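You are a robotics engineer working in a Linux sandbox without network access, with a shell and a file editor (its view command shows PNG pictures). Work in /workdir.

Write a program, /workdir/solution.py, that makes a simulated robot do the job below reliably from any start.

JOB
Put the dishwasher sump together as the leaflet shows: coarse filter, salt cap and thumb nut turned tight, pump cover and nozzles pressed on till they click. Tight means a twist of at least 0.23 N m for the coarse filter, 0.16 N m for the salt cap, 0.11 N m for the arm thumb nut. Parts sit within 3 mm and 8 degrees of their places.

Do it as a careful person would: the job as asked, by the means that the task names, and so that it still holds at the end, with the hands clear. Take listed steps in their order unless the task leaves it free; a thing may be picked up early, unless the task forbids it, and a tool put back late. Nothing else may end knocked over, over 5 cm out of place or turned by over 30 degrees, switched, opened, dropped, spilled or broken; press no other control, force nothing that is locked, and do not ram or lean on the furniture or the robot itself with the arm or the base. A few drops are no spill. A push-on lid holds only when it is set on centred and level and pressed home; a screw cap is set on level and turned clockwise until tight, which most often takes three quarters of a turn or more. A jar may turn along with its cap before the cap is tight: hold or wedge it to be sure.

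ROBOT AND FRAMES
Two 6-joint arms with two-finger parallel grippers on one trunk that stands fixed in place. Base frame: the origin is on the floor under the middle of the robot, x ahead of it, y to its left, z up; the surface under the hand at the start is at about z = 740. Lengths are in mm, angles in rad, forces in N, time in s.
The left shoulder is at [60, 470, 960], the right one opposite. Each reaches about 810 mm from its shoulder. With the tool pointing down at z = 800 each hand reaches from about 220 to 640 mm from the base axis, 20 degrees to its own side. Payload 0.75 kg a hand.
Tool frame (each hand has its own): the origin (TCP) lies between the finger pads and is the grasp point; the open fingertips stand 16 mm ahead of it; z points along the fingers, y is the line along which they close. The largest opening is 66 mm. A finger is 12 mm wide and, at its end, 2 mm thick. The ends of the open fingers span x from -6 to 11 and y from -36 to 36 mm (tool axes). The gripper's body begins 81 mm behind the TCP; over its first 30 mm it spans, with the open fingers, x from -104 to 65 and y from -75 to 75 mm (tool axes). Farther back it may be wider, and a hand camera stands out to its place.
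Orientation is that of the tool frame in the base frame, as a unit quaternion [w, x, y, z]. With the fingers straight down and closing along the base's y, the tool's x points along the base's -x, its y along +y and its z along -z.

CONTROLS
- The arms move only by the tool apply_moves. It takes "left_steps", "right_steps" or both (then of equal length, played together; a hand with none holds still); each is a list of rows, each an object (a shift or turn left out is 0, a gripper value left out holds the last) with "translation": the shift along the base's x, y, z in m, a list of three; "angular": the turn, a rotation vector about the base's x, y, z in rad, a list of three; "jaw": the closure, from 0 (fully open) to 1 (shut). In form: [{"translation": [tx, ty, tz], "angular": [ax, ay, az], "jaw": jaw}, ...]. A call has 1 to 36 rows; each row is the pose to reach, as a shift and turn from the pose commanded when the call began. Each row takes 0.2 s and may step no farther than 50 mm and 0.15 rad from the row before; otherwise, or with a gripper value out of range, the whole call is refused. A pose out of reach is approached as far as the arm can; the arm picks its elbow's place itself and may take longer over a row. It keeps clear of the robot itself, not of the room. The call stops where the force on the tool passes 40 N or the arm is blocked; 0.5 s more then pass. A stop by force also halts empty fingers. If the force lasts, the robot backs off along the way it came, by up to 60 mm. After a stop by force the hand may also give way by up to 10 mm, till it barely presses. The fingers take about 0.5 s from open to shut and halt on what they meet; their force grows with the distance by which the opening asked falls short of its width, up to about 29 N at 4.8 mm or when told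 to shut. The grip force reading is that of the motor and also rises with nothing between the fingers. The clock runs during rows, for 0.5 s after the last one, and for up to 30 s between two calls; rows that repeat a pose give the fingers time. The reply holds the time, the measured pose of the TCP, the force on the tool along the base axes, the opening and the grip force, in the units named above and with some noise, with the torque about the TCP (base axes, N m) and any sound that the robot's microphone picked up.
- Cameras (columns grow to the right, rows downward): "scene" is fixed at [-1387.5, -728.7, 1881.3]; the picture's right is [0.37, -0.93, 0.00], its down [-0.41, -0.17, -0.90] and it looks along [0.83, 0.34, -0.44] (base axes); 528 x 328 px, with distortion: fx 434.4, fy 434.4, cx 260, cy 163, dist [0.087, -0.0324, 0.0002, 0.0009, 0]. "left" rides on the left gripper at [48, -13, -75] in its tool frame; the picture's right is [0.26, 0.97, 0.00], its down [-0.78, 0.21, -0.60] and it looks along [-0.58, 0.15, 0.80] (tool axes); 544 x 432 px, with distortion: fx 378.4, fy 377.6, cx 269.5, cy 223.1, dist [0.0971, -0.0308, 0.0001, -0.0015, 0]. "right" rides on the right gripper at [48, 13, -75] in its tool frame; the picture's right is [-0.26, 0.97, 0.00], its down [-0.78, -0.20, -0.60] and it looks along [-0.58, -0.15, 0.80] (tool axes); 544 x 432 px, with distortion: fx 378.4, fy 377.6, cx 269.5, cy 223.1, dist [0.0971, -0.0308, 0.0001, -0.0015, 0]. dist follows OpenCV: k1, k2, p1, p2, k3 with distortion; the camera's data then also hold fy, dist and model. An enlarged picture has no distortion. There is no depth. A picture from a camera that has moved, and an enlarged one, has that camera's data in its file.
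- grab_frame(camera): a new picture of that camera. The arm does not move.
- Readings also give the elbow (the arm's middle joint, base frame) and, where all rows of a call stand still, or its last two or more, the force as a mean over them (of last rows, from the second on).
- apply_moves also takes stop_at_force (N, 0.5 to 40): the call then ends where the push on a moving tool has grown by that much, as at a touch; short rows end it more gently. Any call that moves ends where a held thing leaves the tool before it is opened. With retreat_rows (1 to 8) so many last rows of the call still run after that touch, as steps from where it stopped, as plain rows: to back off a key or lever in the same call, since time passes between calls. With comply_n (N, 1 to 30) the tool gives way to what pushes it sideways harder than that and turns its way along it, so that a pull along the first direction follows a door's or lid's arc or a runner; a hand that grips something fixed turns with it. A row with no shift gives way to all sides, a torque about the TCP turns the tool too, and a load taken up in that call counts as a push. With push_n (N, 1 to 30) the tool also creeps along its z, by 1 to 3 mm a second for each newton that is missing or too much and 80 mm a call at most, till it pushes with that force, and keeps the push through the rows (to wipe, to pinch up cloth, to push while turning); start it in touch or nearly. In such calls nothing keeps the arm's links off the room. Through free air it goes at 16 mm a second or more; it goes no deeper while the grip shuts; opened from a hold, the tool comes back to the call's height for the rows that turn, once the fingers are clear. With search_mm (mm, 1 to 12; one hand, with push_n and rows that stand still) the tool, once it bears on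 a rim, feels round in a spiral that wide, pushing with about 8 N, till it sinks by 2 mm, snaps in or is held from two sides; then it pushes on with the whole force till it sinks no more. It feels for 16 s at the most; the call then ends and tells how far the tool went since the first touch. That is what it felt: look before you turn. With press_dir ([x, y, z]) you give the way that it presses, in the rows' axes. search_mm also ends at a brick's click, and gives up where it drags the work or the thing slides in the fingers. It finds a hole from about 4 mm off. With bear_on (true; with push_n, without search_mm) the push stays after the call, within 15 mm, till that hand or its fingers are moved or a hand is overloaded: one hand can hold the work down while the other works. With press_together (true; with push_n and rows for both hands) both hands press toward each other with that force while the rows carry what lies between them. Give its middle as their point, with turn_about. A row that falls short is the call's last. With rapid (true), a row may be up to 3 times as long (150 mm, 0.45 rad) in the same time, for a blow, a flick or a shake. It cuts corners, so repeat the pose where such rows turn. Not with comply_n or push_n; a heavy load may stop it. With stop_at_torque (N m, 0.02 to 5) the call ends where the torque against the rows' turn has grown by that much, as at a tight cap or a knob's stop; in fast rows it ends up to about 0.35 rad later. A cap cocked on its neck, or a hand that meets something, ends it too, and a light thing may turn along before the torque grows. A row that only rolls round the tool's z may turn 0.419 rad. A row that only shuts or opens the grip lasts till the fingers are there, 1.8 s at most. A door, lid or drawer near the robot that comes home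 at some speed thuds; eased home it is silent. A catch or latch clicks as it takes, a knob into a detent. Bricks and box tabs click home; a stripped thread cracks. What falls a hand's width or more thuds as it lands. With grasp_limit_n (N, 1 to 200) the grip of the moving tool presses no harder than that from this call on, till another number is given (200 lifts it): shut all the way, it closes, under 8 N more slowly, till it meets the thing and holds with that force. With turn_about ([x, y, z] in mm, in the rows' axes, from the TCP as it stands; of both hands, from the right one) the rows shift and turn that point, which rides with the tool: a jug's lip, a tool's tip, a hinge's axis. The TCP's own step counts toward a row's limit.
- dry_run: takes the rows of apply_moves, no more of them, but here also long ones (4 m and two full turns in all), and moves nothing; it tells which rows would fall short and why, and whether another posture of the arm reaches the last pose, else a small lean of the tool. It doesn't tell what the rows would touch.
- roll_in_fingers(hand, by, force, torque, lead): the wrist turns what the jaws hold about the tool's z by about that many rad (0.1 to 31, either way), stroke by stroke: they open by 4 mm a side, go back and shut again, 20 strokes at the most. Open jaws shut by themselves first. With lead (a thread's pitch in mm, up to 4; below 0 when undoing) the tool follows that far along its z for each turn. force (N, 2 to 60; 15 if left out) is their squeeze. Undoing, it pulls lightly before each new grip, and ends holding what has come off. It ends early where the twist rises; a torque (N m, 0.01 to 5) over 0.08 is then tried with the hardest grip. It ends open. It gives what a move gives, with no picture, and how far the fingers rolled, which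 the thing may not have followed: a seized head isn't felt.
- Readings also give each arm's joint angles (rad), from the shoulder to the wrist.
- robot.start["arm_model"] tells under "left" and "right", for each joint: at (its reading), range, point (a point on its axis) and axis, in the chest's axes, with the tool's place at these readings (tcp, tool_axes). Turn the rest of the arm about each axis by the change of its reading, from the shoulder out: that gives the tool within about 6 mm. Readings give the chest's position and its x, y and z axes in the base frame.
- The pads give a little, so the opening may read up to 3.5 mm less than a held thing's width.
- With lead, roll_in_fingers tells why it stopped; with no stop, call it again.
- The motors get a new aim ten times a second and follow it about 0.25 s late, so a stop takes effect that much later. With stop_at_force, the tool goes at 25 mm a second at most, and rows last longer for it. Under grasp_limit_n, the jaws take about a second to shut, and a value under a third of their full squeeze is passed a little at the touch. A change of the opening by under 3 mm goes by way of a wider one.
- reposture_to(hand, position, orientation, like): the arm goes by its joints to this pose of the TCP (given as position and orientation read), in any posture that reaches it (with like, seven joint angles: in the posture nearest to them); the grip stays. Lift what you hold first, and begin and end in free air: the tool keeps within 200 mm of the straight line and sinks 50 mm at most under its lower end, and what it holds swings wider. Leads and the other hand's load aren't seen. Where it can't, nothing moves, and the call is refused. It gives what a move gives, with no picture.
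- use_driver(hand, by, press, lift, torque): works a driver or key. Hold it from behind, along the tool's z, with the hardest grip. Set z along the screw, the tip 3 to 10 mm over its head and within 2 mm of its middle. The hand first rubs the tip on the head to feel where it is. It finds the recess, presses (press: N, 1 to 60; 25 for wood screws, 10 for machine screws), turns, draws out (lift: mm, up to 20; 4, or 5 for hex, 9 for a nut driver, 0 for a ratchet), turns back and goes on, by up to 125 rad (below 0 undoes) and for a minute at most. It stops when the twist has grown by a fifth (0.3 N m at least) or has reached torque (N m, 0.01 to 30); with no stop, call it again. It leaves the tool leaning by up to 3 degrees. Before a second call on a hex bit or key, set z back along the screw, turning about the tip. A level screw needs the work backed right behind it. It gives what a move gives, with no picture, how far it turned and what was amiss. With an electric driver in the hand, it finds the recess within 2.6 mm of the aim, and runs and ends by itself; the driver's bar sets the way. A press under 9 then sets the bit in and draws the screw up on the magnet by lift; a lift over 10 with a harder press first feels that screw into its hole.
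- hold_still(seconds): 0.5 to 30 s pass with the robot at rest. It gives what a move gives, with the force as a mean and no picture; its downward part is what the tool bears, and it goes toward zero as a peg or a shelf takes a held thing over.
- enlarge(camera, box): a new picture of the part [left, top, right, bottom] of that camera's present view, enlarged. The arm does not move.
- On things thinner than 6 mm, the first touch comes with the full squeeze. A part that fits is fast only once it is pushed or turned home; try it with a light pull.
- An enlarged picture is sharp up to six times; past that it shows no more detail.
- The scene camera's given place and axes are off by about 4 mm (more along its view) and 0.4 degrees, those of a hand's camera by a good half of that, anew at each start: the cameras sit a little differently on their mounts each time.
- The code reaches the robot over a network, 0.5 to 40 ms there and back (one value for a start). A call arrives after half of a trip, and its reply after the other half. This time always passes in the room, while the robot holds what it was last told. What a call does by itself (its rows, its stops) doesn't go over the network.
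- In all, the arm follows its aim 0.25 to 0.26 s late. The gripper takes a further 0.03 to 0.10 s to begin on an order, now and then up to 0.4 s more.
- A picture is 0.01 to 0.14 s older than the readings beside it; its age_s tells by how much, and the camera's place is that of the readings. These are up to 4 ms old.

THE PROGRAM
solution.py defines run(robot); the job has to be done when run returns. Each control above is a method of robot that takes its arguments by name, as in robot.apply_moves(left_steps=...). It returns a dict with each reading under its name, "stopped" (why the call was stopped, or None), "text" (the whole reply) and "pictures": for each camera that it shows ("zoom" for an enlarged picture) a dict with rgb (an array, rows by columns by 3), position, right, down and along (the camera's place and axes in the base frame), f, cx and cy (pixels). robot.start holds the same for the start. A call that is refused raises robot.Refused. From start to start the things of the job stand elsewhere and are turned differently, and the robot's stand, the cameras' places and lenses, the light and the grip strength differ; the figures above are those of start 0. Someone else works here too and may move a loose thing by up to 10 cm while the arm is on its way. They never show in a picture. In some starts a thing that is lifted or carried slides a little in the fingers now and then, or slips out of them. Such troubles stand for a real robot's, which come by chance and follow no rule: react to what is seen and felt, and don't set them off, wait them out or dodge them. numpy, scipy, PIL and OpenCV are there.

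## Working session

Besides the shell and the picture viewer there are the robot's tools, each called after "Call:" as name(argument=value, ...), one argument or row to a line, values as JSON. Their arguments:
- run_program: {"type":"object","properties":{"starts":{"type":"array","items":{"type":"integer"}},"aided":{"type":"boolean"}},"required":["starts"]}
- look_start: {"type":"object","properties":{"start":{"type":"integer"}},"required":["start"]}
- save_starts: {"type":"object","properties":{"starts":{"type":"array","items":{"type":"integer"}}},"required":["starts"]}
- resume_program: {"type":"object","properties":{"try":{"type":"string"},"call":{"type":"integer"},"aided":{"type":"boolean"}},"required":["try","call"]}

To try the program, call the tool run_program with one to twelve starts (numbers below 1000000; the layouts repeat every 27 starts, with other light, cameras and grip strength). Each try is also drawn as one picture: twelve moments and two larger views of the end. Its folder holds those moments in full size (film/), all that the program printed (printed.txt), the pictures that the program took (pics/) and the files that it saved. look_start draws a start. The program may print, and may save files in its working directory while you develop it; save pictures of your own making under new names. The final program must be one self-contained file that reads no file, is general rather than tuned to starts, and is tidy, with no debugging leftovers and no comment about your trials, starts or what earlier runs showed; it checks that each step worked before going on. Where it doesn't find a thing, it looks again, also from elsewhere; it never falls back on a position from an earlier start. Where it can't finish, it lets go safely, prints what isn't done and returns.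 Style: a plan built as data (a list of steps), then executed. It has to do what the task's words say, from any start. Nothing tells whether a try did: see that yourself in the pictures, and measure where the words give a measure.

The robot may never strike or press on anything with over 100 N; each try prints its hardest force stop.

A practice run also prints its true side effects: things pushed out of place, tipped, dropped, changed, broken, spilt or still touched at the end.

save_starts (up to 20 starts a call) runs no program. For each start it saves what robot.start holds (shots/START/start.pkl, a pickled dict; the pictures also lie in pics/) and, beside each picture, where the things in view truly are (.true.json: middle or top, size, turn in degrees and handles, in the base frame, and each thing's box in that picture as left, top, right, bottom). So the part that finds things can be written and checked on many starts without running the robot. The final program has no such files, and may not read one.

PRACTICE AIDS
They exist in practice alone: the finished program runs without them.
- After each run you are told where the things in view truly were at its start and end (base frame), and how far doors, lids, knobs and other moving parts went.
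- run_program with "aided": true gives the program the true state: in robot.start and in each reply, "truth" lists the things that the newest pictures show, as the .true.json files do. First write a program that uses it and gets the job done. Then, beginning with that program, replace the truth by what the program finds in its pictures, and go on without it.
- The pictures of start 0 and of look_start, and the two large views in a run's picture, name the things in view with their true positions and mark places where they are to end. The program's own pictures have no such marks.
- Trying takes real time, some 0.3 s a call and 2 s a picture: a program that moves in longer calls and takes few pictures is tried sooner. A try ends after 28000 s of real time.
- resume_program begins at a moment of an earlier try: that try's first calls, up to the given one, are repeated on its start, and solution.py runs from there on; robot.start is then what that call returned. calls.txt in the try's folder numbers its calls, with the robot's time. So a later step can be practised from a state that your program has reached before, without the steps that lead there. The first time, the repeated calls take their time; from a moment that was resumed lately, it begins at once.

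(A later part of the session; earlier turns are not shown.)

```bash
cd /workdir; ls runs | tail -1; cut -c1-175 runs/020*/trace.txt | grep -v "travel\|before\|lower miss\|sight\|lifted\|shut at" | sed -n '6,400p'
```

```text
020_start4
[26]   truth [316.0, 213.0, 769.0] [740.0, 798.0] 26.00 0 mine [311.68 210.71 739.92]
[33] change [-0.23  0.03 -0.29  0.64 -0.56  0.  ]
[33]   truth [317.0, 213.0, 799.0] [770.0, 829.0] 26.00 0 mine [313.95 210.23 770.18]
[35]   truth [524.0, 73.0, 845.0] [816.0, 875.0] 22.00 1 mine [521.33  70.79 815.7 ]
[40] settled False at [-0.01  0.67 45.49  0.14  0.39] lag [ 0.05 -0.52 -0.74 -0.09  0.17 -0.11] F [ 5.7 -4.5  2.6] T [ 0.14  0.23 -0.02] w 44.80 33.60
[41] down 41 at [ 0.47 -0.2  45.35 -0.06  0.28] lag [ 0.05 -0.33 -0.4  -0.09 -0.13 -0.09] F [-3.   2.1  3.2] T [ 0.13  0.22 -0.03] w 44.80 32.80
[42] down 31 at [ 0.22 -1.57 36.98 -0.35  0.21] lag [ 0.08 -0.18 -0.4   0.04  0.   -0.38] F [ 2.8 -3.4  3.3] T [ 0.2   0.12 -0.06] w 44.80 33.50
[42] KEEP fine filter
[46]   truth [523.0, 72.0, 779.0] [750.0, 808.0] 22.00 0 mine [521.67  69.34 787.3 ]
[46] choose salt cap 26.44 right [  0. 160. 140.]
[49]   truth [292.0, -261.0, 750.0] [740.0, 759.0] -104.00 0 mine [ 370.   -249.    739.89]
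[56] change [ 0. -0. -0.  0. -0.  0.]
[56]   truth [292.0, -261.0, 750.0] [740.0, 759.0] -104.00 0 mine [ 371.68 -248.49  769.54]
[58]   truth [292.0, -261.0, 750.0] [740.0, 759.0] -104.00 0 mine [475.71 -76.68 820.42]
[63] settled False at [ 1.41  0.42  4.31  0.48 -0.75] lag [-0.02 -0.76 -0.33 -0.02  0.03 -0.06] F [-11.2  -9.8  -0.5] T [ 0.05 -0.18  0.  ] w 0.00 25.60
[64] down 0 at [ 0.86  0.57  2.73  0.53 -0.6 ] lag [-0.02 -0.59 -0.19 -0.02 -0.12 -0.22] F [2.2 1.  3.1] T [-0.17  0.06  0.01] w 0.00 26.10
[65] down -4 at [ 1.74  0.23 -1.81  0.42 -0.91] lag [-0.02 -0.72 -0.04 -0.02 -0.46 -0.04] F [-9.8 -8.3  0.6] T [ 0.05 -0.09 -0.03] w 0.00 25.80
[65] KEEP salt cap
[66] stroke 0 z 53.41
[67] turn 17.19 [ -1.23  -1.03  -5.04  -0.49   0.21 -16.5 ] lag [-0.07 -0.58 -0.3   0.15  0.02  0.58] F [ 0.1 -0.3  1.8] T [-0.06 -0.07  0.02] 0.00
[68] turn 34.38 [ -1.53  -0.11  -4.38  -0.54   0.11 -33.75] lag [-0.17 -3.15  0.04  0.21 -0.23  0.42] F [11.  10.3 -2.3] T [-0.12  0.1   0.05] 0.00
[69] turn 51.57 [ -2.15  -1.97  -5.13  -0.68   0.34 -51.2 ] lag [ 0.02 -2.9  -0.18 -0.03 -0.19  0.4 ] F [13.2 12.4 -2.1] T [-0.05  0.19  0.02] 0.00
[70] turn 68.75 [ -1.93  -1.57  -5.59  -0.67   0.27 -68.21] lag [ 0.02 -3.   -0.03 -0.07 -0.18  0.59] F [13.4 10.8 -2.3] T [-0.22  0.06  0.03] 0.00
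[71] turn 85.94 [ -1.67  -1.75  -5.83  -0.92   0.21 -85.3 ] lag [ 0.06 -3.24  0.43 -0.09 -0.57  0.72] F [ 9.5  8.6 -2.9] T [-0.11  0.11  0.04] 0.00
[72] turn 103.13 [  -1.91   -0.97   -5.97   -0.74    0.1  -102.5 ] lag [-0.01 -3.09  0.15 -0.11 -0.23  0.66] F [12.2 10.8 -1.6] T [-0.14  0.04  0.  ] 0.00
[73] turn 120.32 [  -1.7    -1.3    -6.3    -0.9    -0.03 -119.98] lag [ 0.03 -3.17  0.29 -0.12 -0.36  0.41] F [13.  11.6 -2.6] T [-0.18  0.06  0.03] 0.00
[74] turn 137.51 [  -0.53   -1.96   -6.26   -0.85   -0.2  -137.17] lag [ 0.15 -3.2   0.4  -0.08 -0.38  0.51] F [ 9.   7.8 -2.5] T [ 0.    0.13 -0.02] 0.00
[75] turn 154.70 [  -1.03   -2.52   -5.3    -0.63   -0.35 -154.62] lag [ 0.12 -2.74 -0.28  0.    0.01  0.21] F [ 0.7  1.3 -3.1] T [ 0.13 -0.05 -0.04] 0.00
[75] end of reach
[77] arcs [345, 340, 265, 230, 210, 200, 200, 85]
[77] arc 215.00 0.00
[86] regrip at [474.5  -79.13 786.56] lag [-0.56  0.36  0.01 -0.57 -0.12 -1.96] F [-10.1  -4.7   9.3] T [ 0.27 -0.13 -0.55] w 9.60 33.10
[86] stroke 1 z 46.67
[86] end of reach
[88] arcs [345, 340, 265, 230, 210, 200, 200, 85]
[88] arc 215.00 0.00
[95] STOPPED stopped in row 1 (right hand): the force on the tool passed its limit at 40 N (the readings are from after the stop); the commanded pose is now the measured one
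[95] regrip at [469.41 -72.86 787.76] lag [0. 0. 0. 0. 0. 0.] F [-1.8 -2.4 -0.7] T [ 0.13 -0.13  0.02] w 48.50 0.30
[95] stroke 2 z 47.86
[96] turn 17.19 [  3.55  -3.63   0.07  -0.35  -0.37 -17.43] lag [ 0.31 -0.29 -0.07  0.52 -0.12 -0.07] F [-3.1 -3.7 -1.7] T [ 0.14 -0.11 -0.01] 0.00
[97] turn 34.38 [  3.91  -4.21   3.7   -0.75  -0.7  -34.67] lag [ 0.19 -0.26  0.62  0.98 -1.1  -0.32] F [-2.5 -2.7  0.7] T [-0.08  0.13  0.01] 0.00
[98] turn 51.57 [  4.02  -4.61   6.63  -0.68  -0.8  -51.81] lag [ 0.23 -0.04  1.18  1.01 -1.63 -0.21] F [-10.2  -9.6   1.1] T [ 0.18 -0.12  0.02] 0.00
[99] turn 68.75 [  3.36  -4.18   7.33  -1.04  -1.2  -68.98] lag [ 0.01 -0.38  1.99  1.36 -2.49 -0.45] F [-7.8 -8.2  1.1] T [0.02 0.02 0.05] 0.00
[100] turn 85.94 [  3.19  -4.28   6.64  -1.14  -1.37 -85.99] lag [ 0.01 -0.67  2.43  1.35 -2.89 -0.24] F [-10.6 -10.1   0.9] T [ 0.09 -0.14  0.05] 0.00
[101] turn 103.13 [   7.09   -1.49   10.71   -0.66   -1.54 -103.44] lag [ 0.09 -1.65  4.37  1.31 -4.37 -0.35] F [-10.5 -11.    0.8] T [ 0.13 -0.14  0.04] 0.00
[102] turn 120.32 [   8.27    0.93   21.4     0.28   -1.31 -120.56] lag [ 0.06 -3.43  5.37  1.13 -5.27 -0.24] F [-5.2 -5.5 -1.1] T [ 0.06 -0.15  0.01] 0.00
[103] turn 137.51 [   6.83    1.34   24.23    0.52   -0.92 -137.6 ] lag [ 0.05 -2.9   4.91  0.84 -5.21 -0.08] F [0.3 0.9 0.5] T [-0.17  0.1   0.04] 0.00
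[104] turn 154.70 [   9.18    4.42   32.98    1.66    0.2  -154.76] lag [ 0.11 -2.52  5.89  0.52 -5.56  0.03] F [-12.4 -10.6  -0.2] T [ 0.09 -0.2  -0.01] 0.00
[105] turn 171.89 [   6.24    2.32   29.54    0.27   -0.   -171.99] lag [ 0.21 -2.85  6.67  0.15 -6.2   0.1 ] F [-13.5 -10.9  -0.3] T [ 0.03 -0.18  0.01] 0.00
[106] turn 189.08 [  6.34   1.57  29.33   0.36  -0.58 170.83] lag [ 0.49 -2.75  6.44 -0.4  -6.1   0.38] F [-12.6 -10.6  -0.8] T [ 0.1  -0.12  0.03] 0.00
[107] turn 206.26 [  6.67   1.3   28.29   0.91  -0.85 153.63] lag [ 0.71 -2.8   6.36 -0.85 -5.96  0.6 ] F [-3.7 -3.6  1.1] T [-0.13 -0.02  0.01] 0.00
[107] end of reach
[109] arcs [345, 340, 255, 225, 210, 200, 195, 85]
[109] arc 215.00 0.00
[110] TEXT right hand out of reach, approached as far as the arm can: row 1 (row 1: the arm is stretched; short by 3.0 mm and 0.017 rad)
[114] regrip at [490.7  -85.13 835.63] lag [ 0.27 -1.09 -1.56  0.43  2.55 -1.44] F [-0.1 -0.4  1.8] T [-0.14  0.12  0.06] w 0.00 26.20
[114] stroke 3 z 95.74
[115] turn 17.19 [  2.9   -1.18 -13.59   0.08  -0.67 -18.38] lag [ 0.11 -1.12 -1.32  0.48  2.39 -1.2 ] F [-9.5 -8.3  0.9] T [ 0.16 -0.1  -0.02] 0.00
[116] turn 34.38 [  3.96  -2.04 -11.37   0.12  -0.89 -35.68] lag [ 0.17 -3.21 -1.57  0.71  2.24 -1.3 ] F [-1.1 -1.2 -3.4] T [ 0.2  -0.11 -0.01] 0.00
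[117] turn 51.57 [  4.08  -0.93  -7.7    0.43  -1.08 -52.9 ] lag [ 0.05 -2.98 -1.26  0.89  1.92 -1.47] F [-2.  -2.8 -2.5] T [ 0.13 -0.09  0.  ] 0.00
[118] turn 68.75 [  5.75   0.61   1.7    0.97  -1.27 -69.87] lag [ 0.01 -2.66 -0.05  1.04  0.76 -1.32] F [-7.1 -5.8 -0.9] T [ 0.08 -0.15  0.02] 0.00
[119] turn 85.94 [  7.01   1.75   7.91   1.74  -1.08 -87.23] lag [ 0.04 -2.31  0.5   0.95  0.35 -1.42] F [-8.1 -6.5  0.8] T [ 0.03 -0.06  0.03] 0.00
[120] turn 103.13 [   1.5    -3.52  -12.8    -1.13   -1.07 -104.66] lag [ 0.07 -1.85  0.78  0.87 -0.05 -1.62] F [-0.4 -0.8  2.3] T [-0.12  0.15  0.01] 0.00
[121] turn 120.32 [   2.43   -1.21   -5.     -0.46   -0.79 -121.47] lag [ 0.07 -3.73  1.6   0.58 -0.71 -1.17] F [ 1.6  0.3 -0.1] T [-0.08  0.15  0.02] 0.00
[122] turn 137.51 [   4.33    0.8     3.04    0.49   -0.37 -138.66] lag [ 0.1  -3.31  2.38  0.44 -1.34 -1.1 ] F [-7.2 -7.6  0.6] T [ 0.   -0.11  0.01] 0.00
[123] turn 154.70 [   4.19    0.71    5.9     0.46    0.05 -155.95] lag [ 0.19 -3.04  2.43  0.17 -1.61 -1.06] F [-11.7 -10.4   0. ] T [ 0.17 -0.07  0.  ] 0.00
[124] turn 171.89 [   4.09    1.52    4.19    0.64    0.64 -172.98] lag [ 0.19 -2.93  1.92 -0.03 -0.91 -0.87] F [-9.6 -9.1 -0.5] T [ 0.13 -0.17  0.04] 0.00
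[125] turn 189.08 [  4.77   0.26   4.27   0.07  -1.14 169.41] lag [ 0.5  -2.86  1.83 -0.53 -0.95 -0.93] F [2.  2.1 2. ] T [-0.11  0.17  0.  ] 0.00
[126] turn 206.26 [  4.21   1.23   2.86   0.39  -1.31 152.78] lag [ 0.46 -2.89  1.64 -0.74 -0.63 -0.37] F [4.5 4.3 0.8] T [-0.14  0.11  0.03] 0.00
[127] turn 223.45 [  4.43   0.44  -1.69   0.7   -1.12 135.46] lag [ 0.57 -3.09  1.16 -0.93 -0.04 -0.37] F [3.9 4.6 1.6] T [-0.14  0.11  0.02] 0.00
[128] turn 240.64 [  2.98  -0.22  -8.     1.    -0.54 118.34] lag [ 0.54 -3.37  0.51 -1.    0.53 -0.3 ] F [8.5 8.4 0.6] T [-0.15  0.15  0.02] 0.00
[129] turn 257.83 [  3.43  -0.75 -11.3    1.06  -0.25 101.15] lag [ 0.62 -3.67  0.5  -1.03  0.75 -0.21] F [10.7  8.7 -1.7] T [-0.16  0.08  0.02] 0.00
[130] turn 275.02 [  0.95  -2.62 -18.24   0.95   0.64  83.85] lag [ 0.7  -3.88 -0.42 -0.95  1.42 -0.37] F [ 4.   2.8 -3.3] T [ 0.14 -0.12  0.03] 0.00
[131] turn 292.21 [  1.48  -2.37 -18.75   0.83   0.53  66.75] lag [ 0.71 -3.86 -0.52 -0.93  1.72 -0.27] F [ 9.4  7.4 -2.7] T [-0.07  0.13  0.  ] 0.00
[132] turn 309.40 [  1.19  -1.87 -18.21   0.66   0.29  49.49] lag [ 0.6  -3.55 -0.99 -0.77  2.17 -0.48] F [ 9.8  8.3 -2. ] T [-0.11  0.05  0.03] 0.00
[133] turn 326.59 [  4.14  -0.65 -14.94   0.58  -0.6   32.34] lag [ 0.55 -3.33 -1.53 -0.31  2.58 -0.59] F [12.9 11.7 -2.1] T [-0.06  0.18 -0.03] 0.00
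[133] end of reach
[135] arcs [345, 340, 250, 220, 210, 200, 195, 90]
[135] arc 215.00 0.00
[142] regrip at [499.74 -76.16 819.03] lag [ 0.26 -0.88 -2.24  0.3   3.08 -1.3 ] F [-5.6 -3.6  0.9] T [ 0.01 -0.09 -0.02] w 0.00 23.60
[142] stroke 4 z 79.13
[143] turn 17.19 [  3.57  -1.09 -12.4    0.34  -0.75 -18.3 ] lag [ 0.17 -0.93 -1.64  0.39  2.68 -1.03] F [3.3 3.2 2.1] T [-0.12  0.16  0.03] 0.00
[144] turn 34.38 [  5.08  -1.86 -12.11   0.14  -0.8  -35.68] lag [ 0.24 -1.31 -1.2   0.63  2.11 -1.21] F [-4.6 -5.3  0.8] T [0.01 0.03 0.  ] 0.00
[145] turn 51.57 [  4.44  -2.27  -9.76   0.1   -1.07 -53.02] lag [ 0.1  -3.16 -1.31  1.    1.84 -1.57] F [-2.1 -2.1 -4. ] T [ 0.18 -0.07 -0.01] 0.00
[146] turn 68.75 [  5.31  -0.4   -3.39   0.78  -1.18 -70.32] lag [ 0.02 -2.77 -0.81  1.01  1.43 -1.75] F [-4.5 -5.2 -1.8] T [ 0.17 -0.08  0.01] 0.00
[147] turn 85.94 [  6.94   0.92   4.17   1.61  -1.12 -87.47] lag [ 0.04 -2.3  -0.24  1.01  0.96 -1.68] F [-6.5 -6.  -1.4] T [ 0.15 -0.07  0.03] 0.00
[148] turn 103.13 [   3.94   -1.56   -9.71   -0.55   -1.08 -104.34] lag [ 0.04 -2.23  1.18  0.93 -0.44 -1.31] F [-7.8 -6.8  0.8] T [ 0.05 -0.06  0.01] 0.00
[149] turn 120.32 [   4.46    0.01   -3.69    0.13   -0.9  -121.7 ] lag [ 0.02 -3.94  1.47  0.79 -0.71 -1.46] F [-5.5 -4.8 -2.9] T [ 0.1  -0.09  0.02] 0.00
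[150] turn 137.51 [   3.52    0.61   -1.87    0.41   -0.73 -138.58] lag [-0.04 -3.56  1.89  0.68 -0.79 -1.19] F [4.9 3.9 0.5] T [-0.13  0.07  0.07] 0.00
[151] turn 154.70 [   4.42    1.8     5.22    0.81    0.02 -156.18] lag [ 0.07 -3.15  2.5   0.32 -1.37 -1.42] F [-12.3 -11.7   0. ] T [ 0.11 -0.16 -0.01] 0.00
[152] turn 171.89 [   4.87    1.22    4.91    0.54    0.55 -173.07] lag [ 0.27 -3.12  2.42 -0.03 -1.31 -0.88] F [-11.6  -9.1  -0.2] T [ 0.12 -0.19  0.01] 0.00
[153] turn 189.08 [  4.18   0.68   2.8    0.06  -0.77 169.79] lag [ 0.39 -3.11  2.01 -0.36 -1.07 -0.7 ] F [-10.9  -9.6  -0.3] T [ 0.14 -0.09 -0.04] 0.00
[154] turn 206.26 [  4.45   0.89   1.03   0.45  -0.94 152.41] lag [ 0.5  -3.24  1.96 -0.64 -0.85 -0.75] F [5.4 4.7 1. ] T [-0.06  0.16 -0.02] 0.00
[155] turn 223.45 [  3.39  -0.45  -4.78   0.86  -0.46 135.66] lag [ 0.56 -3.42  1.2  -0.83 -0.26 -0.21] F [-7.5 -6.3 -2.2] T [ 0.05 -0.17  0.03] 0.00
[156] turn 240.64 [  1.93  -1.36 -11.89   1.04   0.21 118.24] lag [ 0.53 -3.82  0.63 -0.84  0.26 -0.45] F [ 3.1  2.5 -1.7] T [ 0.01 -0.11  0.04] 0.00
[157] turn 257.83 [  1.28  -1.48 -17.59   1.11   0.52 101.07] lag [ 0.54 -4.2   0.29 -0.97  0.81 -0.37] F [14.8 11.8 -2.3] T [-0.02  0.16  0.04] 0.00
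[158] turn 275.02 [  0.64  -1.94 -18.29   0.99   0.52  83.65] lag [ 0.54 -3.84 -0.52 -0.98  1.58 -0.6 ] F [ 8.8  8.5 -2.3] T [ 0.07 -0.01  0.01] 0.00
[159] turn 292.21 [  1.1   -2.43 -18.52   0.7    0.54  66.42] lag [ 0.54 -3.77 -0.65 -0.81  1.73 -0.66] F [13.5 11.  -2.2] T [-0.08  0.2   0.02] 0.00
[160] turn 309.40 [  0.8   -2.45 -17.95   0.45   0.32  49.32] lag [ 0.57 -3.39 -1.24 -0.58  2.19 -0.72] F [11.1  8.4 -2.6] T [-0.05  0.12  0.01] 0.00
[161] turn 326.59 [  3.98   0.34 -14.25   0.92  -0.45  32.26] lag [ 0.62 -3.3  -1.45 -0.69  2.49 -0.52] F [11.4 10.6 -2.1] T [-0.07  0.12  0.03] 0.00
[161] end of reach
[163] arcs [345, 340, 260, 225, 210, 200, 200, 85]
[163] arc 215.00 0.00
[170] regrip at [503.09 -63.42 797.89] lag [ 0.28 -1.32 -1.69  0.23  2.69 -1.29] F [-2.9 -2.7  0.5] T [ 0.07 -0.17 -0.03] w 0.00 22.80
[170] stroke 5 z 57.99
[171] turn 17.19 [  4.83   0.21  -9.77   0.47  -1.02 -18.28] lag [ 0.1  -1.09 -0.99  0.52  2.37 -1.1 ] F [1.5 1.  2.9] T [-0.17  0.1   0.05] 0.00
[172] turn 34.38 [  6.42  -0.37  -5.24   0.57  -1.08 -35.82] lag [ 0.2  -3.05 -0.68  0.67  1.67 -1.4 ] F [ 6.1  4.9 -1.9] T [-0.06  0.15 -0.01] 0.00
[173] turn 51.57 [  6.16  -0.17  -3.99   0.76  -1.2  -52.81] lag [ 0.1  -2.84 -0.82  0.89  1.68 -1.35] F [-4.7 -5.1 -1.8] T [ 0.14 -0.09  0.01] 0.00
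[174] turn 68.75 [  6.98   1.17   1.29   1.22  -1.16 -70.16] lag [ 0.06 -2.63 -0.17  0.9   1.07 -1.54] F [2.7 2.1 0.6] T [-0.1   0.16  0.02] 0.00
[175] turn 85.94 [  7.54   1.55   5.76   1.68  -0.9  -87.24] lag [ 0.11 -2.28  0.04  0.79  0.73 -1.35] F [-9.3 -8.6 -0.7] T [ 0.1  -0.1   0.03] 0.00
[176] turn 103.13 [   4.37   -2.26  -10.91   -0.38   -1.08 -104.3 ] lag [ 0.11 -2.21  0.74  0.95  0.05 -1.25] F [-7.9 -6.5  2.5] T [-0.07  0.03  0.01] 0.00
[177] turn 120.32 [   3.67   -1.79   -4.46   -0.38   -1.07 -121.72] lag [ 0.08 -3.93  2.11  0.83 -1.   -1.47] F [-2.5 -2.1 -0.8] T [ 0.05 -0.12  0.01] 0.00
[178] turn 137.51 [   4.28   -0.08   -2.72    0.35   -0.79 -138.57] lag [ 0.04 -3.66  1.93  0.72 -0.78 -1.14] F [5.1 5.6 1.9] T [-0.19  0.08  0.05] 0.00
[179] turn 154.70 [   4.2     0.47    0.37    0.41   -0.24 -155.71] lag [ 0.14 -3.37  2.01  0.34 -0.99 -0.91] F [-7.5 -5.9  0.4] T [ 0.05 -0.18  0.03] 0.00
[180] turn 171.89 [   4.66    0.89    2.05    0.32    0.55 -173.35] lag [ 0.32 -3.17  1.97 -0.12 -0.93 -1.1 ] F [-7.4 -6.2  1.3] T [ 0.07 -0.08 -0.01] 0.00
[181] turn 189.08 [  4.73   1.85   3.97  -0.05  -0.97 169.76] lag [ 0.36 -3.13  2.29 -0.39 -1.17 -0.74] F [-12.2 -10.5  -0.6] T [ 0.19 -0.12 -0.04] 0.00
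[182] turn 206.26 [  4.78   1.36   0.73   0.25  -1.07 152.5 ] lag [ 0.46 -3.15  1.74 -0.56 -0.56 -0.67] F [-3.6 -4.2  0.6] T [ 0.04 -0.04 -0.01] 0.00
[183] turn 223.45 [  5.03   1.55  -0.9    0.54  -1.05 135.4 ] lag [ 0.52 -3.31  1.77 -0.8  -0.41 -0.49] F [1.4 1.7 1.2] T [-0.01  0.1   0.02] 0.00
[184] turn 240.64 [  3.72   0.47  -6.25   0.87  -0.56 118.17] lag [ 0.55 -3.5   1.12 -0.9   0.1  -0.47] F [ 5.7  5.1 -0.3] T [-0.12  0.02  0.03] 0.00
[185] turn 257.83 [  2.39  -0.06 -12.18   0.99  -0.13 101.03] lag [ 0.52 -3.79  0.55 -0.95  0.71 -0.44] F [10.1  8.9 -1.4] T [-0.12  0.14 -0.02] 0.00
[186] turn 275.02 [  0.76  -2.02 -18.5    1.04   0.49  83.73] lag [ 0.58 -3.97 -0.29 -1.03  1.52 -0.44] F [13.  11.2 -2.6] T [-0.14  0.11  0.03] 0.00
[187] turn 292.21 [  0.68  -2.11 -17.93   0.89   0.43  66.66] lag [ 0.7  -3.7  -0.69 -0.98  1.81 -0.35] F [12.  12.  -2.6] T [-0.15  0.15  0.02] 0.00
[188] turn 309.40 [  3.62  -0.15 -14.89   0.85  -0.18  49.57] lag [ 0.69 -3.68 -0.86 -0.81  1.88 -0.29] F [10.9  9.2 -2.6] T [-0.11  0.07  0.06] 0.00
[189] turn 326.59 [  4.48   0.13 -14.91   0.67  -0.47  32.31] lag [ 0.58 -3.57 -1.05 -0.46  2.26 -0.54] F [10.7  9.  -3.7] T [-0.09  0.06  0.01] 0.00
[189] end of reach
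[191] arcs [345, 340, 265, 230, 210, 200, 200, 85]
[191] arc 215.00 0.00
[200] regrip at [497.28 -53.11 782.22] lag [ 1.33 -1.42 -0.96  1.58  2.25 -1.93] F [ -3.1 -10.1   2.9] T [-0.47 -0.62 -0.25] w 47.40 33.20
[200] stroke 6 z 42.33
[200] end of reach
[202] arcs [345, 340, 265, 230, 215, 200, 195, 85]
[202] arc 215.00 0.00
[208] regrip at [499.36 -47.83 783.77] lag [ 1.03 -1.17 -1.14  1.01  2.04 -1.57] F [ -8.7 -12.8   1.6] T [-0.07 -0.38 -0.17] w 47.40 33.60
[208] stroke 7 z 43.87
[208] end of reach
[212]   truth [292.0, -261.0, 750.0] [740.0, 759.0] -104.00 0 mine [505.55 -46.96 785.02]
[212] choose bearing ring 15.95 right [  30. -130.  140.]
[215]   truth [455.0, -164.0, 744.0] [740.0, 749.0] 150.00 0 mine [ 451.19 -165.49  739.81]
[220] change [ 1.09 -0.07  0.64  0.4   0.69  0.  ]
[220]   truth [457.0, -165.0, 761.0] [757.0, 766.0] 148.00 2 mine [ 453.21 -167.53  757.02]
[222]   truth [559.0, -10.0, 878.0] [873.0, 883.0] 171.00 1 mine [555.91 -11.92 873.15]
[225] settled True at [ 0.26  0.34 34.33  0.63 -1.52] lag [ 0.45 -3.05  2.34 -0.37 -1.33 -1.19] F [4.2 4.  2.7] T [-0.1   0.18 -0.01] w 26.60 33.30
[226] down 30 at [-0.1  -0.9  32.62  0.19 -1.44] lag [ 0.47 -2.93  2.42 -0.59 -1.14 -1.2 ] F [0.4 0.5 4.3] T [ 0.04 -0.11 -0.04] w 26.60 33.10
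[227] down 26 at [-1.37 -2.08 32.77 -0.21 -0.99] lag [ 0.48 -2.66  2.51 -0.57 -0.9  -1.05] F [ 8.4  7.4 10.5] T [-0.21  0.23 -0.02] w 26.60 33.00
[227] KEEP bearing ring
[231]   truth [591.0, 28.0, 793.0] [785.0, 801.0] 97.00 169 mine [556.86 -10.82 855.69]
[231] choose coarse filter 10.38 right [ 45. -50. 130.]
[233]   truth [594.0, -283.0, 773.0] [740.0, 805.0] -10.00 0 mine [ 589.19 -282.84  739.78]
[240] change [ 2.26  0.21 -0.2   0.42  1.01  1.41]
[240]   truth [598.0, -282.0, 794.0] [761.0, 827.0] -7.00 2 mine [ 594.71 -281.39  761.01]
[242]   truth [528.0, 72.0, 860.0] [827.0, 893.0] 86.00 1 mine [523.49  70.68 827.29]
[247] settled True at [ 0.25 -0.41 46.74  1.39  0.22] lag [ 0.6  -2.49  1.4  -1.72 -0.47 -0.54] F [-2.6 -5.4  1.3] T [ 0.13  0.03 -0.02] w 50.00 32.80
[248] down 43 at [ 0.39 -0.73 45.75  1.23  0.28] lag [ 0.58 -2.32  1.62 -1.75 -0.79 -0.27] F [-2.  -3.3  3.4] T [-0.07  0.11 -0.13] w 50.00 33.20
[249] down 39 at [ 2.13 -1.8  45.41  0.74 -0.17] lag [ 0.51 -2.11  1.59 -1.2  -0.44 -0.74] F [3.4 3.1 5.4] T [-0.13  0.17 -0.11] w 50.00 32.70
[249] KEEP coarse filter
[250] stroke 0 z 68.44
[250] end of reach
[252] arcs [0, 0, 0, 0, 0, 0, 25, 55]
[252] arc 75.00 40.00
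[259] regrip at [527.27  75.58 809.1 ] lag [ 0.23 -4.18  4.2   0.92 -2.05 -2.6 ] F [1.  0.6 2.5] T [-0.12  0.19  0.12] w 50.00 32.90
[259] stroke 1 z 69.19
[260] turn 17.19 [  1.73   1.27  -0.23   0.39   0.91 -17.46] lag [ 0.47 -4.11  2.1  -1.   -1.01 -0.04] F [12.8 13.1  1. ] T [-0.06  0.    0.06] 50.00
[261] turn 34.38 [  1.25   0.22  -0.04   0.53   1.36 -35.08] lag [ 0.59 -3.49  1.07 -1.56 -0.37  0.11] F [-0.8 -0.2 -0.7] T [ 0.2  -0.08  0.02] 50.00
[262] turn 51.57 [  2.27   1.31  -0.03   0.78   1.57 -52.19] lag [ 0.7  -1.88  0.78 -1.74  0.04  0.25] F [ -7.7 -13.3   2. ] T [ 0.13 -0.05  0.07] 50.00
[262] end of reach
[264] arcs [0, 0, 0, 0, 0, 0, 25, 55]
[264] arc 75.00 40.00
[271] regrip at [533.19  69.95 810.11] lag [ 0.66 -2.76  4.1   0.47 -1.62 -1.95] F [ 9.7  6.  10.2] T [-0.15 -0.1   0.05] w 8.90 32.70
[271] stroke 2 z 70.20
[272] turn 17.19 [  0.82   1.99   0.93   0.44   1.21 -17.5 ] lag [ 0.46 -4.11  2.36 -1.07 -1.36 -0.33] F [11.3 11.6  3.2] T [0.01 0.11 0.07] 8.90
[273] turn 34.38 [  1.25   1.55   0.95   0.7    1.25 -34.88] lag [ 0.55 -3.51  1.21 -1.68 -0.27  0.33] F [ 1.7  2.  -0.5] T [ 0.2  -0.13  0.03] 8.90
[274] turn 51.57 [  2.43   2.38   0.91   0.98   1.51 -52.27] lag [ 0.64 -1.95  0.86 -1.61  0.13  0.05] F [ -8.2 -13.    1.8] T [ 0.15 -0.08  0.06] 8.90
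[274] end of reach
[276] arcs [0, 0, 0, 0, 0, 0, 25, 55]
[276] arc 75.00 40.00
[280] regrip at [533.07  63.87 811.83] lag [ 0.21 -4.03  4.27  0.98 -2.38 -2.1 ] F [-0.3 -1.3  1.3] T [-0.07  0.06  0.05] w 0.00 26.00
[280] stroke 3 z 71.92
[281] turn 17.19 [ -0.27  -2.36 -15.37  -0.86   1.75 -17.99] lag [ 0.46 -5.35  2.25 -0.45 -1.29 -0.9 ] F [14.  13.8 -2.9] T [-0.08  0.1   0.07] 0.00
[282] turn 34.38 [ -1.17  -2.99 -15.52  -0.64   2.13 -35.1 ] lag [ 0.73 -4.66  0.97 -1.98 -0.23  0.33] F [ 9.4  9.  -3.2] T [ 0.16 -0.06  0.03] 0.00
[283] turn 51.57 [  1.79   0.91  -2.26   0.79   1.71 -52.46] lag [ 0.7  -1.93  0.24 -1.53  0.36 -0.32] F [-10.  -15.5  -0.1] T [ 0.12 -0.03  0.03] 0.00
[283] end of reach
[285] arcs [0, 0, 0, 0, 0, 0, 25, 55]
[285] arc 75.00 40.00
[290] regrip at [527.67  58.67 810.9 ] lag [ 0.19 -5.12  3.22  0.77 -1.7  -2.04] F [ 9.   7.1 -1.6] T [-0.16  0.09  0.06] w 0.00 23.30
[290] stroke 4 z 70.99
[291] turn 17.19 [  0.66  -2.74 -14.99  -1.13   1.73 -17.69] lag [ 0.54 -5.68  3.1  -0.38 -2.07 -0.67] F [13.8 13.4 -3. ] T [-0.09  0.16  0.09] 0.00
[292] turn 34.38 [ -0.33  -2.76 -14.51  -0.68   2.19 -35.33] lag [ 0.69 -4.9   1.66 -1.94 -0.97  0.16] F [ 1.   0.  -4.5] T [ 0.16 -0.04  0.03] 0.00
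[293] turn 51.57 [  4.06   0.47  -2.03   0.75   1.53 -52.54] lag [ 0.78 -2.57  1.46 -1.59 -0.2   0.04] F [ -9.3 -12.9   1.1] T [ 0.08 -0.12  0.04] 0.00
[293] end of reach
[295] arcs [0, 0, 0, 0, 0, 0, 25, 55]
[295] arc 75.00 40.00
[301] regrip at [524.04  58.16 810.88] lag [ 0.22 -3.79  3.34  0.87 -1.76 -2.47] F [-1.8 -1.8  0.6] T [-0.01  0.02  0.  ] w 0.00 26.20
[301] stroke 5 z 70.97
[302] turn 17.19 [ -0.22  -3.19 -15.5   -0.91   1.85 -17.91] lag [ 0.55 -5.23  2.05 -0.66 -1.34 -0.65] F [14.6 13.2 -2.8] T [-0.11  0.14  0.  ] 0.00
[303] turn 34.38 [ -1.6   -3.02 -15.89  -0.87   1.91 -35.15] lag [ 0.56 -4.73  1.07 -1.51 -0.42  0.03] F [ 8.4  9.8 -3.1] T [0.   0.07 0.04] 0.00
[304] turn 51.57 [  0.94   1.17  -1.19   0.65   1.86 -52.48] lag [ 0.64 -2.15  0.75 -1.81 -0.18 -0.08] F [-10.1 -13.6   0.7] T [ 0.15 -0.02  0.04] 0.00
[304] end of reach
[306] arcs [0, 0, 0, 0, 0, 0, 25, 55]
[306] arc 75.00 40.00
[312] regrip at [515.91  63.36 810.76] lag [ 0.21 -3.69  3.84  1.21 -2.19 -2.74] F [-10.4 -10.5   0.6] T [ 0.12 -0.07 -0.07] w 0.00 25.80
[312] stroke 6 z 70.85
[313] turn 17.19 [ -0.85  -2.41 -14.46  -0.89   1.91 -17.68] lag [ 0.53 -5.31  2.39 -0.83 -1.66 -0.45] F [14.  13.7 -1.9] T [-0.11  0.16  0.05] 0.00
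[314] turn 34.38 [ -0.39  -3.4  -16.28  -0.83   1.86 -35.37] lag [ 0.62 -4.89  1.29 -1.32 -0.45 -0.22] F [12.8 15.8 -2.8] T [-0.08  0.17 -0.02] 0.00
[315] turn 51.57 [  1.36   0.85  -1.78   0.72   1.86 -52.35] lag [ 0.73 -1.95  0.25 -1.83  0.27 -0.03] F [-10.1 -15.    0.3] T [ 0.14 -0.04  0.04] 0.00
[315] end of reach
[317] arcs [0, 0, 0, 0, 0, 0, 25, 55]
[317] arc 75.00 40.00
[322] regrip at [516.62  70.53 805.33] lag [ 0.17 -3.48  3.45  1.08 -2.07 -2.41] F [-8.1 -7.2  0.6] T [ 0.09 -0.06 -0.04] w 0.00 23.40
[322] stroke 7 z 65.42
[323] turn 17.19 [ -0.63  -3.33 -14.6   -0.96   1.71 -17.74] lag [ 0.53 -5.08  1.92 -0.62 -1.35 -0.48] F [13.9 13.7 -3.4] T [-0.07  0.14  0.01] 0.00
[324] turn 34.38 [ -2.21  -3.7  -15.77  -1.     1.86 -35.25] lag [ 0.51 -4.59  0.87 -1.28 -0.48 -0.2 ] F [ 0.3  1.  -4.7] T [ 0.19 -0.09  0.02] 0.00
[325] turn 51.57 [  1.76   0.53  -2.18   0.75   1.7  -52.56] lag [ 0.7  -1.91  0.2  -1.48  0.29 -0.4 ] F [-10.9 -14.7  -0.3] T [ 0.13 -0.06  0.02] 0.00
[325] end of reach
[329]   truth [636.0, 134.0, 770.0] [728.0, 811.0] -128.00 146 mine [522.91  74.73 805.65]
[329] choose spray arm 8.39 right [ 35. 180. 180.]
[331]   truth [310.0, -5.0, 750.0] [740.0, 759.0] -90.00 0 mine [306.61  -4.95 739.84]
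[338] change [-0.37 -0.12 -0.21  0.28 -0.46 -0.03]
[338]   truth [312.0, -7.0, 768.0] [757.0, 779.0] -91.00 1 mine [309.07  -7.49 757.83]
[340]   truth [559.0, -15.0, 888.0] [877.0, 898.0] -99.00 0 mine [556.4  -14.29 877.84]
[345] settled False at [ 0.3  -0.45 23.83 -1.41  0.17] lag [ 0.24 -4.54  4.86  1.22 -2.41 -3.09] F [7.3 5.2 4.3] T [-0.2   0.1   0.06] w 35.10 32.70
[346] down 20 at [-0.69  0.4  23.76 -1.11  0.9 ] lag [ 0.35 -3.96  4.19  0.66 -1.82 -2.44] F [12.   7.2  8.4] T [-0.22  0.07  0.08] w 35.10 32.70
[347] down 16 at [-1.37  0.9  23.59 -1.1   1.28] lag [ 0.39 -3.69  4.24  0.46 -1.78 -2.64] F [10.6  6.1  9.1] T [-0.24  0.14  0.1 ] w 35.10 33.20
[347] KEEP spray arm
[351]   truth [557.0, -13.0, 834.0] [824.0, 843.0] -99.00 0 mine [557.16 -11.22 858.95]
[351] choose thumb nut -88.38 right [ 30. 150. 130.]
[354]   truth [257.0, -163.0, 749.0] [740.0, 757.0] 107.00 0 mine [ 252.98 -164.83  739.88]
[362] change [ 0.44 -0.03  0.55 -0.36 -0.28  0.  ]
[362]   truth [261.0, -163.0, 768.0] [760.0, 777.0] 106.00 1 mine [ 257.65 -164.52  760.03]
[365]   truth [559.0, -12.0, 883.0] [874.0, 892.0] -119.00 1 mine [556.08 -13.62 874.24]
[370] settled True at [ 0.38 -0.06 11.89 -1.72 -0.42] lag [ 0.48 -2.78  1.94 -0.82 -1.13 -0.85] F [-0.3 -1.1  1.2] T [ 0.07 -0.03 -0.01] w 28.50 32.90
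[371] down 8 at [-1.7   0.89 11.02 -1.37  0.23] lag [ 0.49 -2.6   1.95 -0.74 -0.58 -0.71] F [8.7 8.  9.9] T [-0.23  0.19 -0.07] w 28.50 33.10
[372] down 4 at [-2.2   1.26 11.08 -1.42  0.49] lag [ 0.5  -2.41  2.29 -0.73 -0.92 -1.04] F [1.8 1.9 7.5] T [-0.16  0.22 -0.02] w 28.50 33.30
[372] KEEP thumb nut
[373] stroke 0 z 118.12
[373] end of reach
[375] arcs [0, 0, 0, 0, 0, 0, 0, 0]
[375] Traceback (most recent call last):
  File "solution.py", line 1233, in run
    if name in ('salt cap', 'coarse filter', 'thumb nut'): screw(c, hand, grip, base, 8, tilt)
                                                           ~~~~~^^^^^^^^^^^^^^^^^^^^^^^^^^^^^^
  File "solution.py", line 1206, in screw
    ways, tilt = max(arcs, key=lambda a: min(len(a[0]), 30) - 10 * a[1]); say('arc', math.degrees(ways[0]), math.degrees(tilt))
                                                                                                  ~~~~^^^
IndexError: list index out of range
```

```bash
cd /workdir; ls; ls src dev; wc -l src/*.py dev/*.py; cat mk.sh
```

```text
dev
lay.png
lay.py
m.png
m2.png
mk.sh
mont.py
pics
runs
shots
solution.py
src
start0
dev:
a1.py
a2.py
a3.py
a4.py
a5.py
a6.py
b1.py
b2.py
ba0.pkl
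ba0.py
cal0.pkl
cal0.py
cal1.pkl
cal1.py
cal2.py
cal3.pkl
dbg.py
fing0.py
fing1.py
fing2.py
fk0.py
fr0.py
fr1.py
fr2.py
fr3.py
kin.py
lib.py
p0.py
p1.py
par1.pkl
plot.py
rec.py
show.py
sump0.pkl
sump0.py
v.py
x1.py
x2.py
x3.py
xh.py
y0.py
y1.py
zooms.pkl

src:
a_geom.py
b_view.py
c_arm.py
d_parts.py
e_world.py
f_hand.py
g_eyes.py
h_room.py
i_work.py
   188 src/a_geom.py
   158 src/b_view.py
    57 src/c_arm.py
    95 src/d_parts.py
    92 src/e_world.py
   168 src/f_hand.py
    84 src/g_eyes.py
    58 src/h_room.py
   113 src/i_work.py
    10 dev/a1.py
     5 dev/a2.py
    14 dev/a3.py
    20 dev/a4.py
    23 dev/a5.py
    14 dev/a6.py
    16 dev/b1.py
    13 dev/b2.py
    36 dev/ba0.py
    21 dev/cal0.py
    16 dev/cal1.py
    46 dev/cal2.py
    65 dev/dbg.py
    13 dev/fing0.py
    21 dev/fing1.py
    42 dev/fing2.py
    24 dev/fk0.py
    19 dev/fr0.py
    14 dev/fr1.py
     7 dev/fr2.py
    20 dev/fr3.py
    32 dev/kin.py
    64 dev/lib.py
    14 dev/p0.py
    66 dev/p1.py
    11 dev/plot.py
    11 dev/rec.py
     7 dev/show.py
    26 dev/sump0.py
    11 dev/v.py
    58 dev/x1.py
    23 dev/x2.py
    33 dev/x3.py
    38 dev/xh.py
   131 dev/y0.py
    28 dev/y1.py
  2025 total
#!/bin/bash
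cd /workdir; cat src/[a-w]_*.py dev/dbg.py "$@" > solution.py; python3 -c "import ast;ast.parse(open('solution.py').read())"
```

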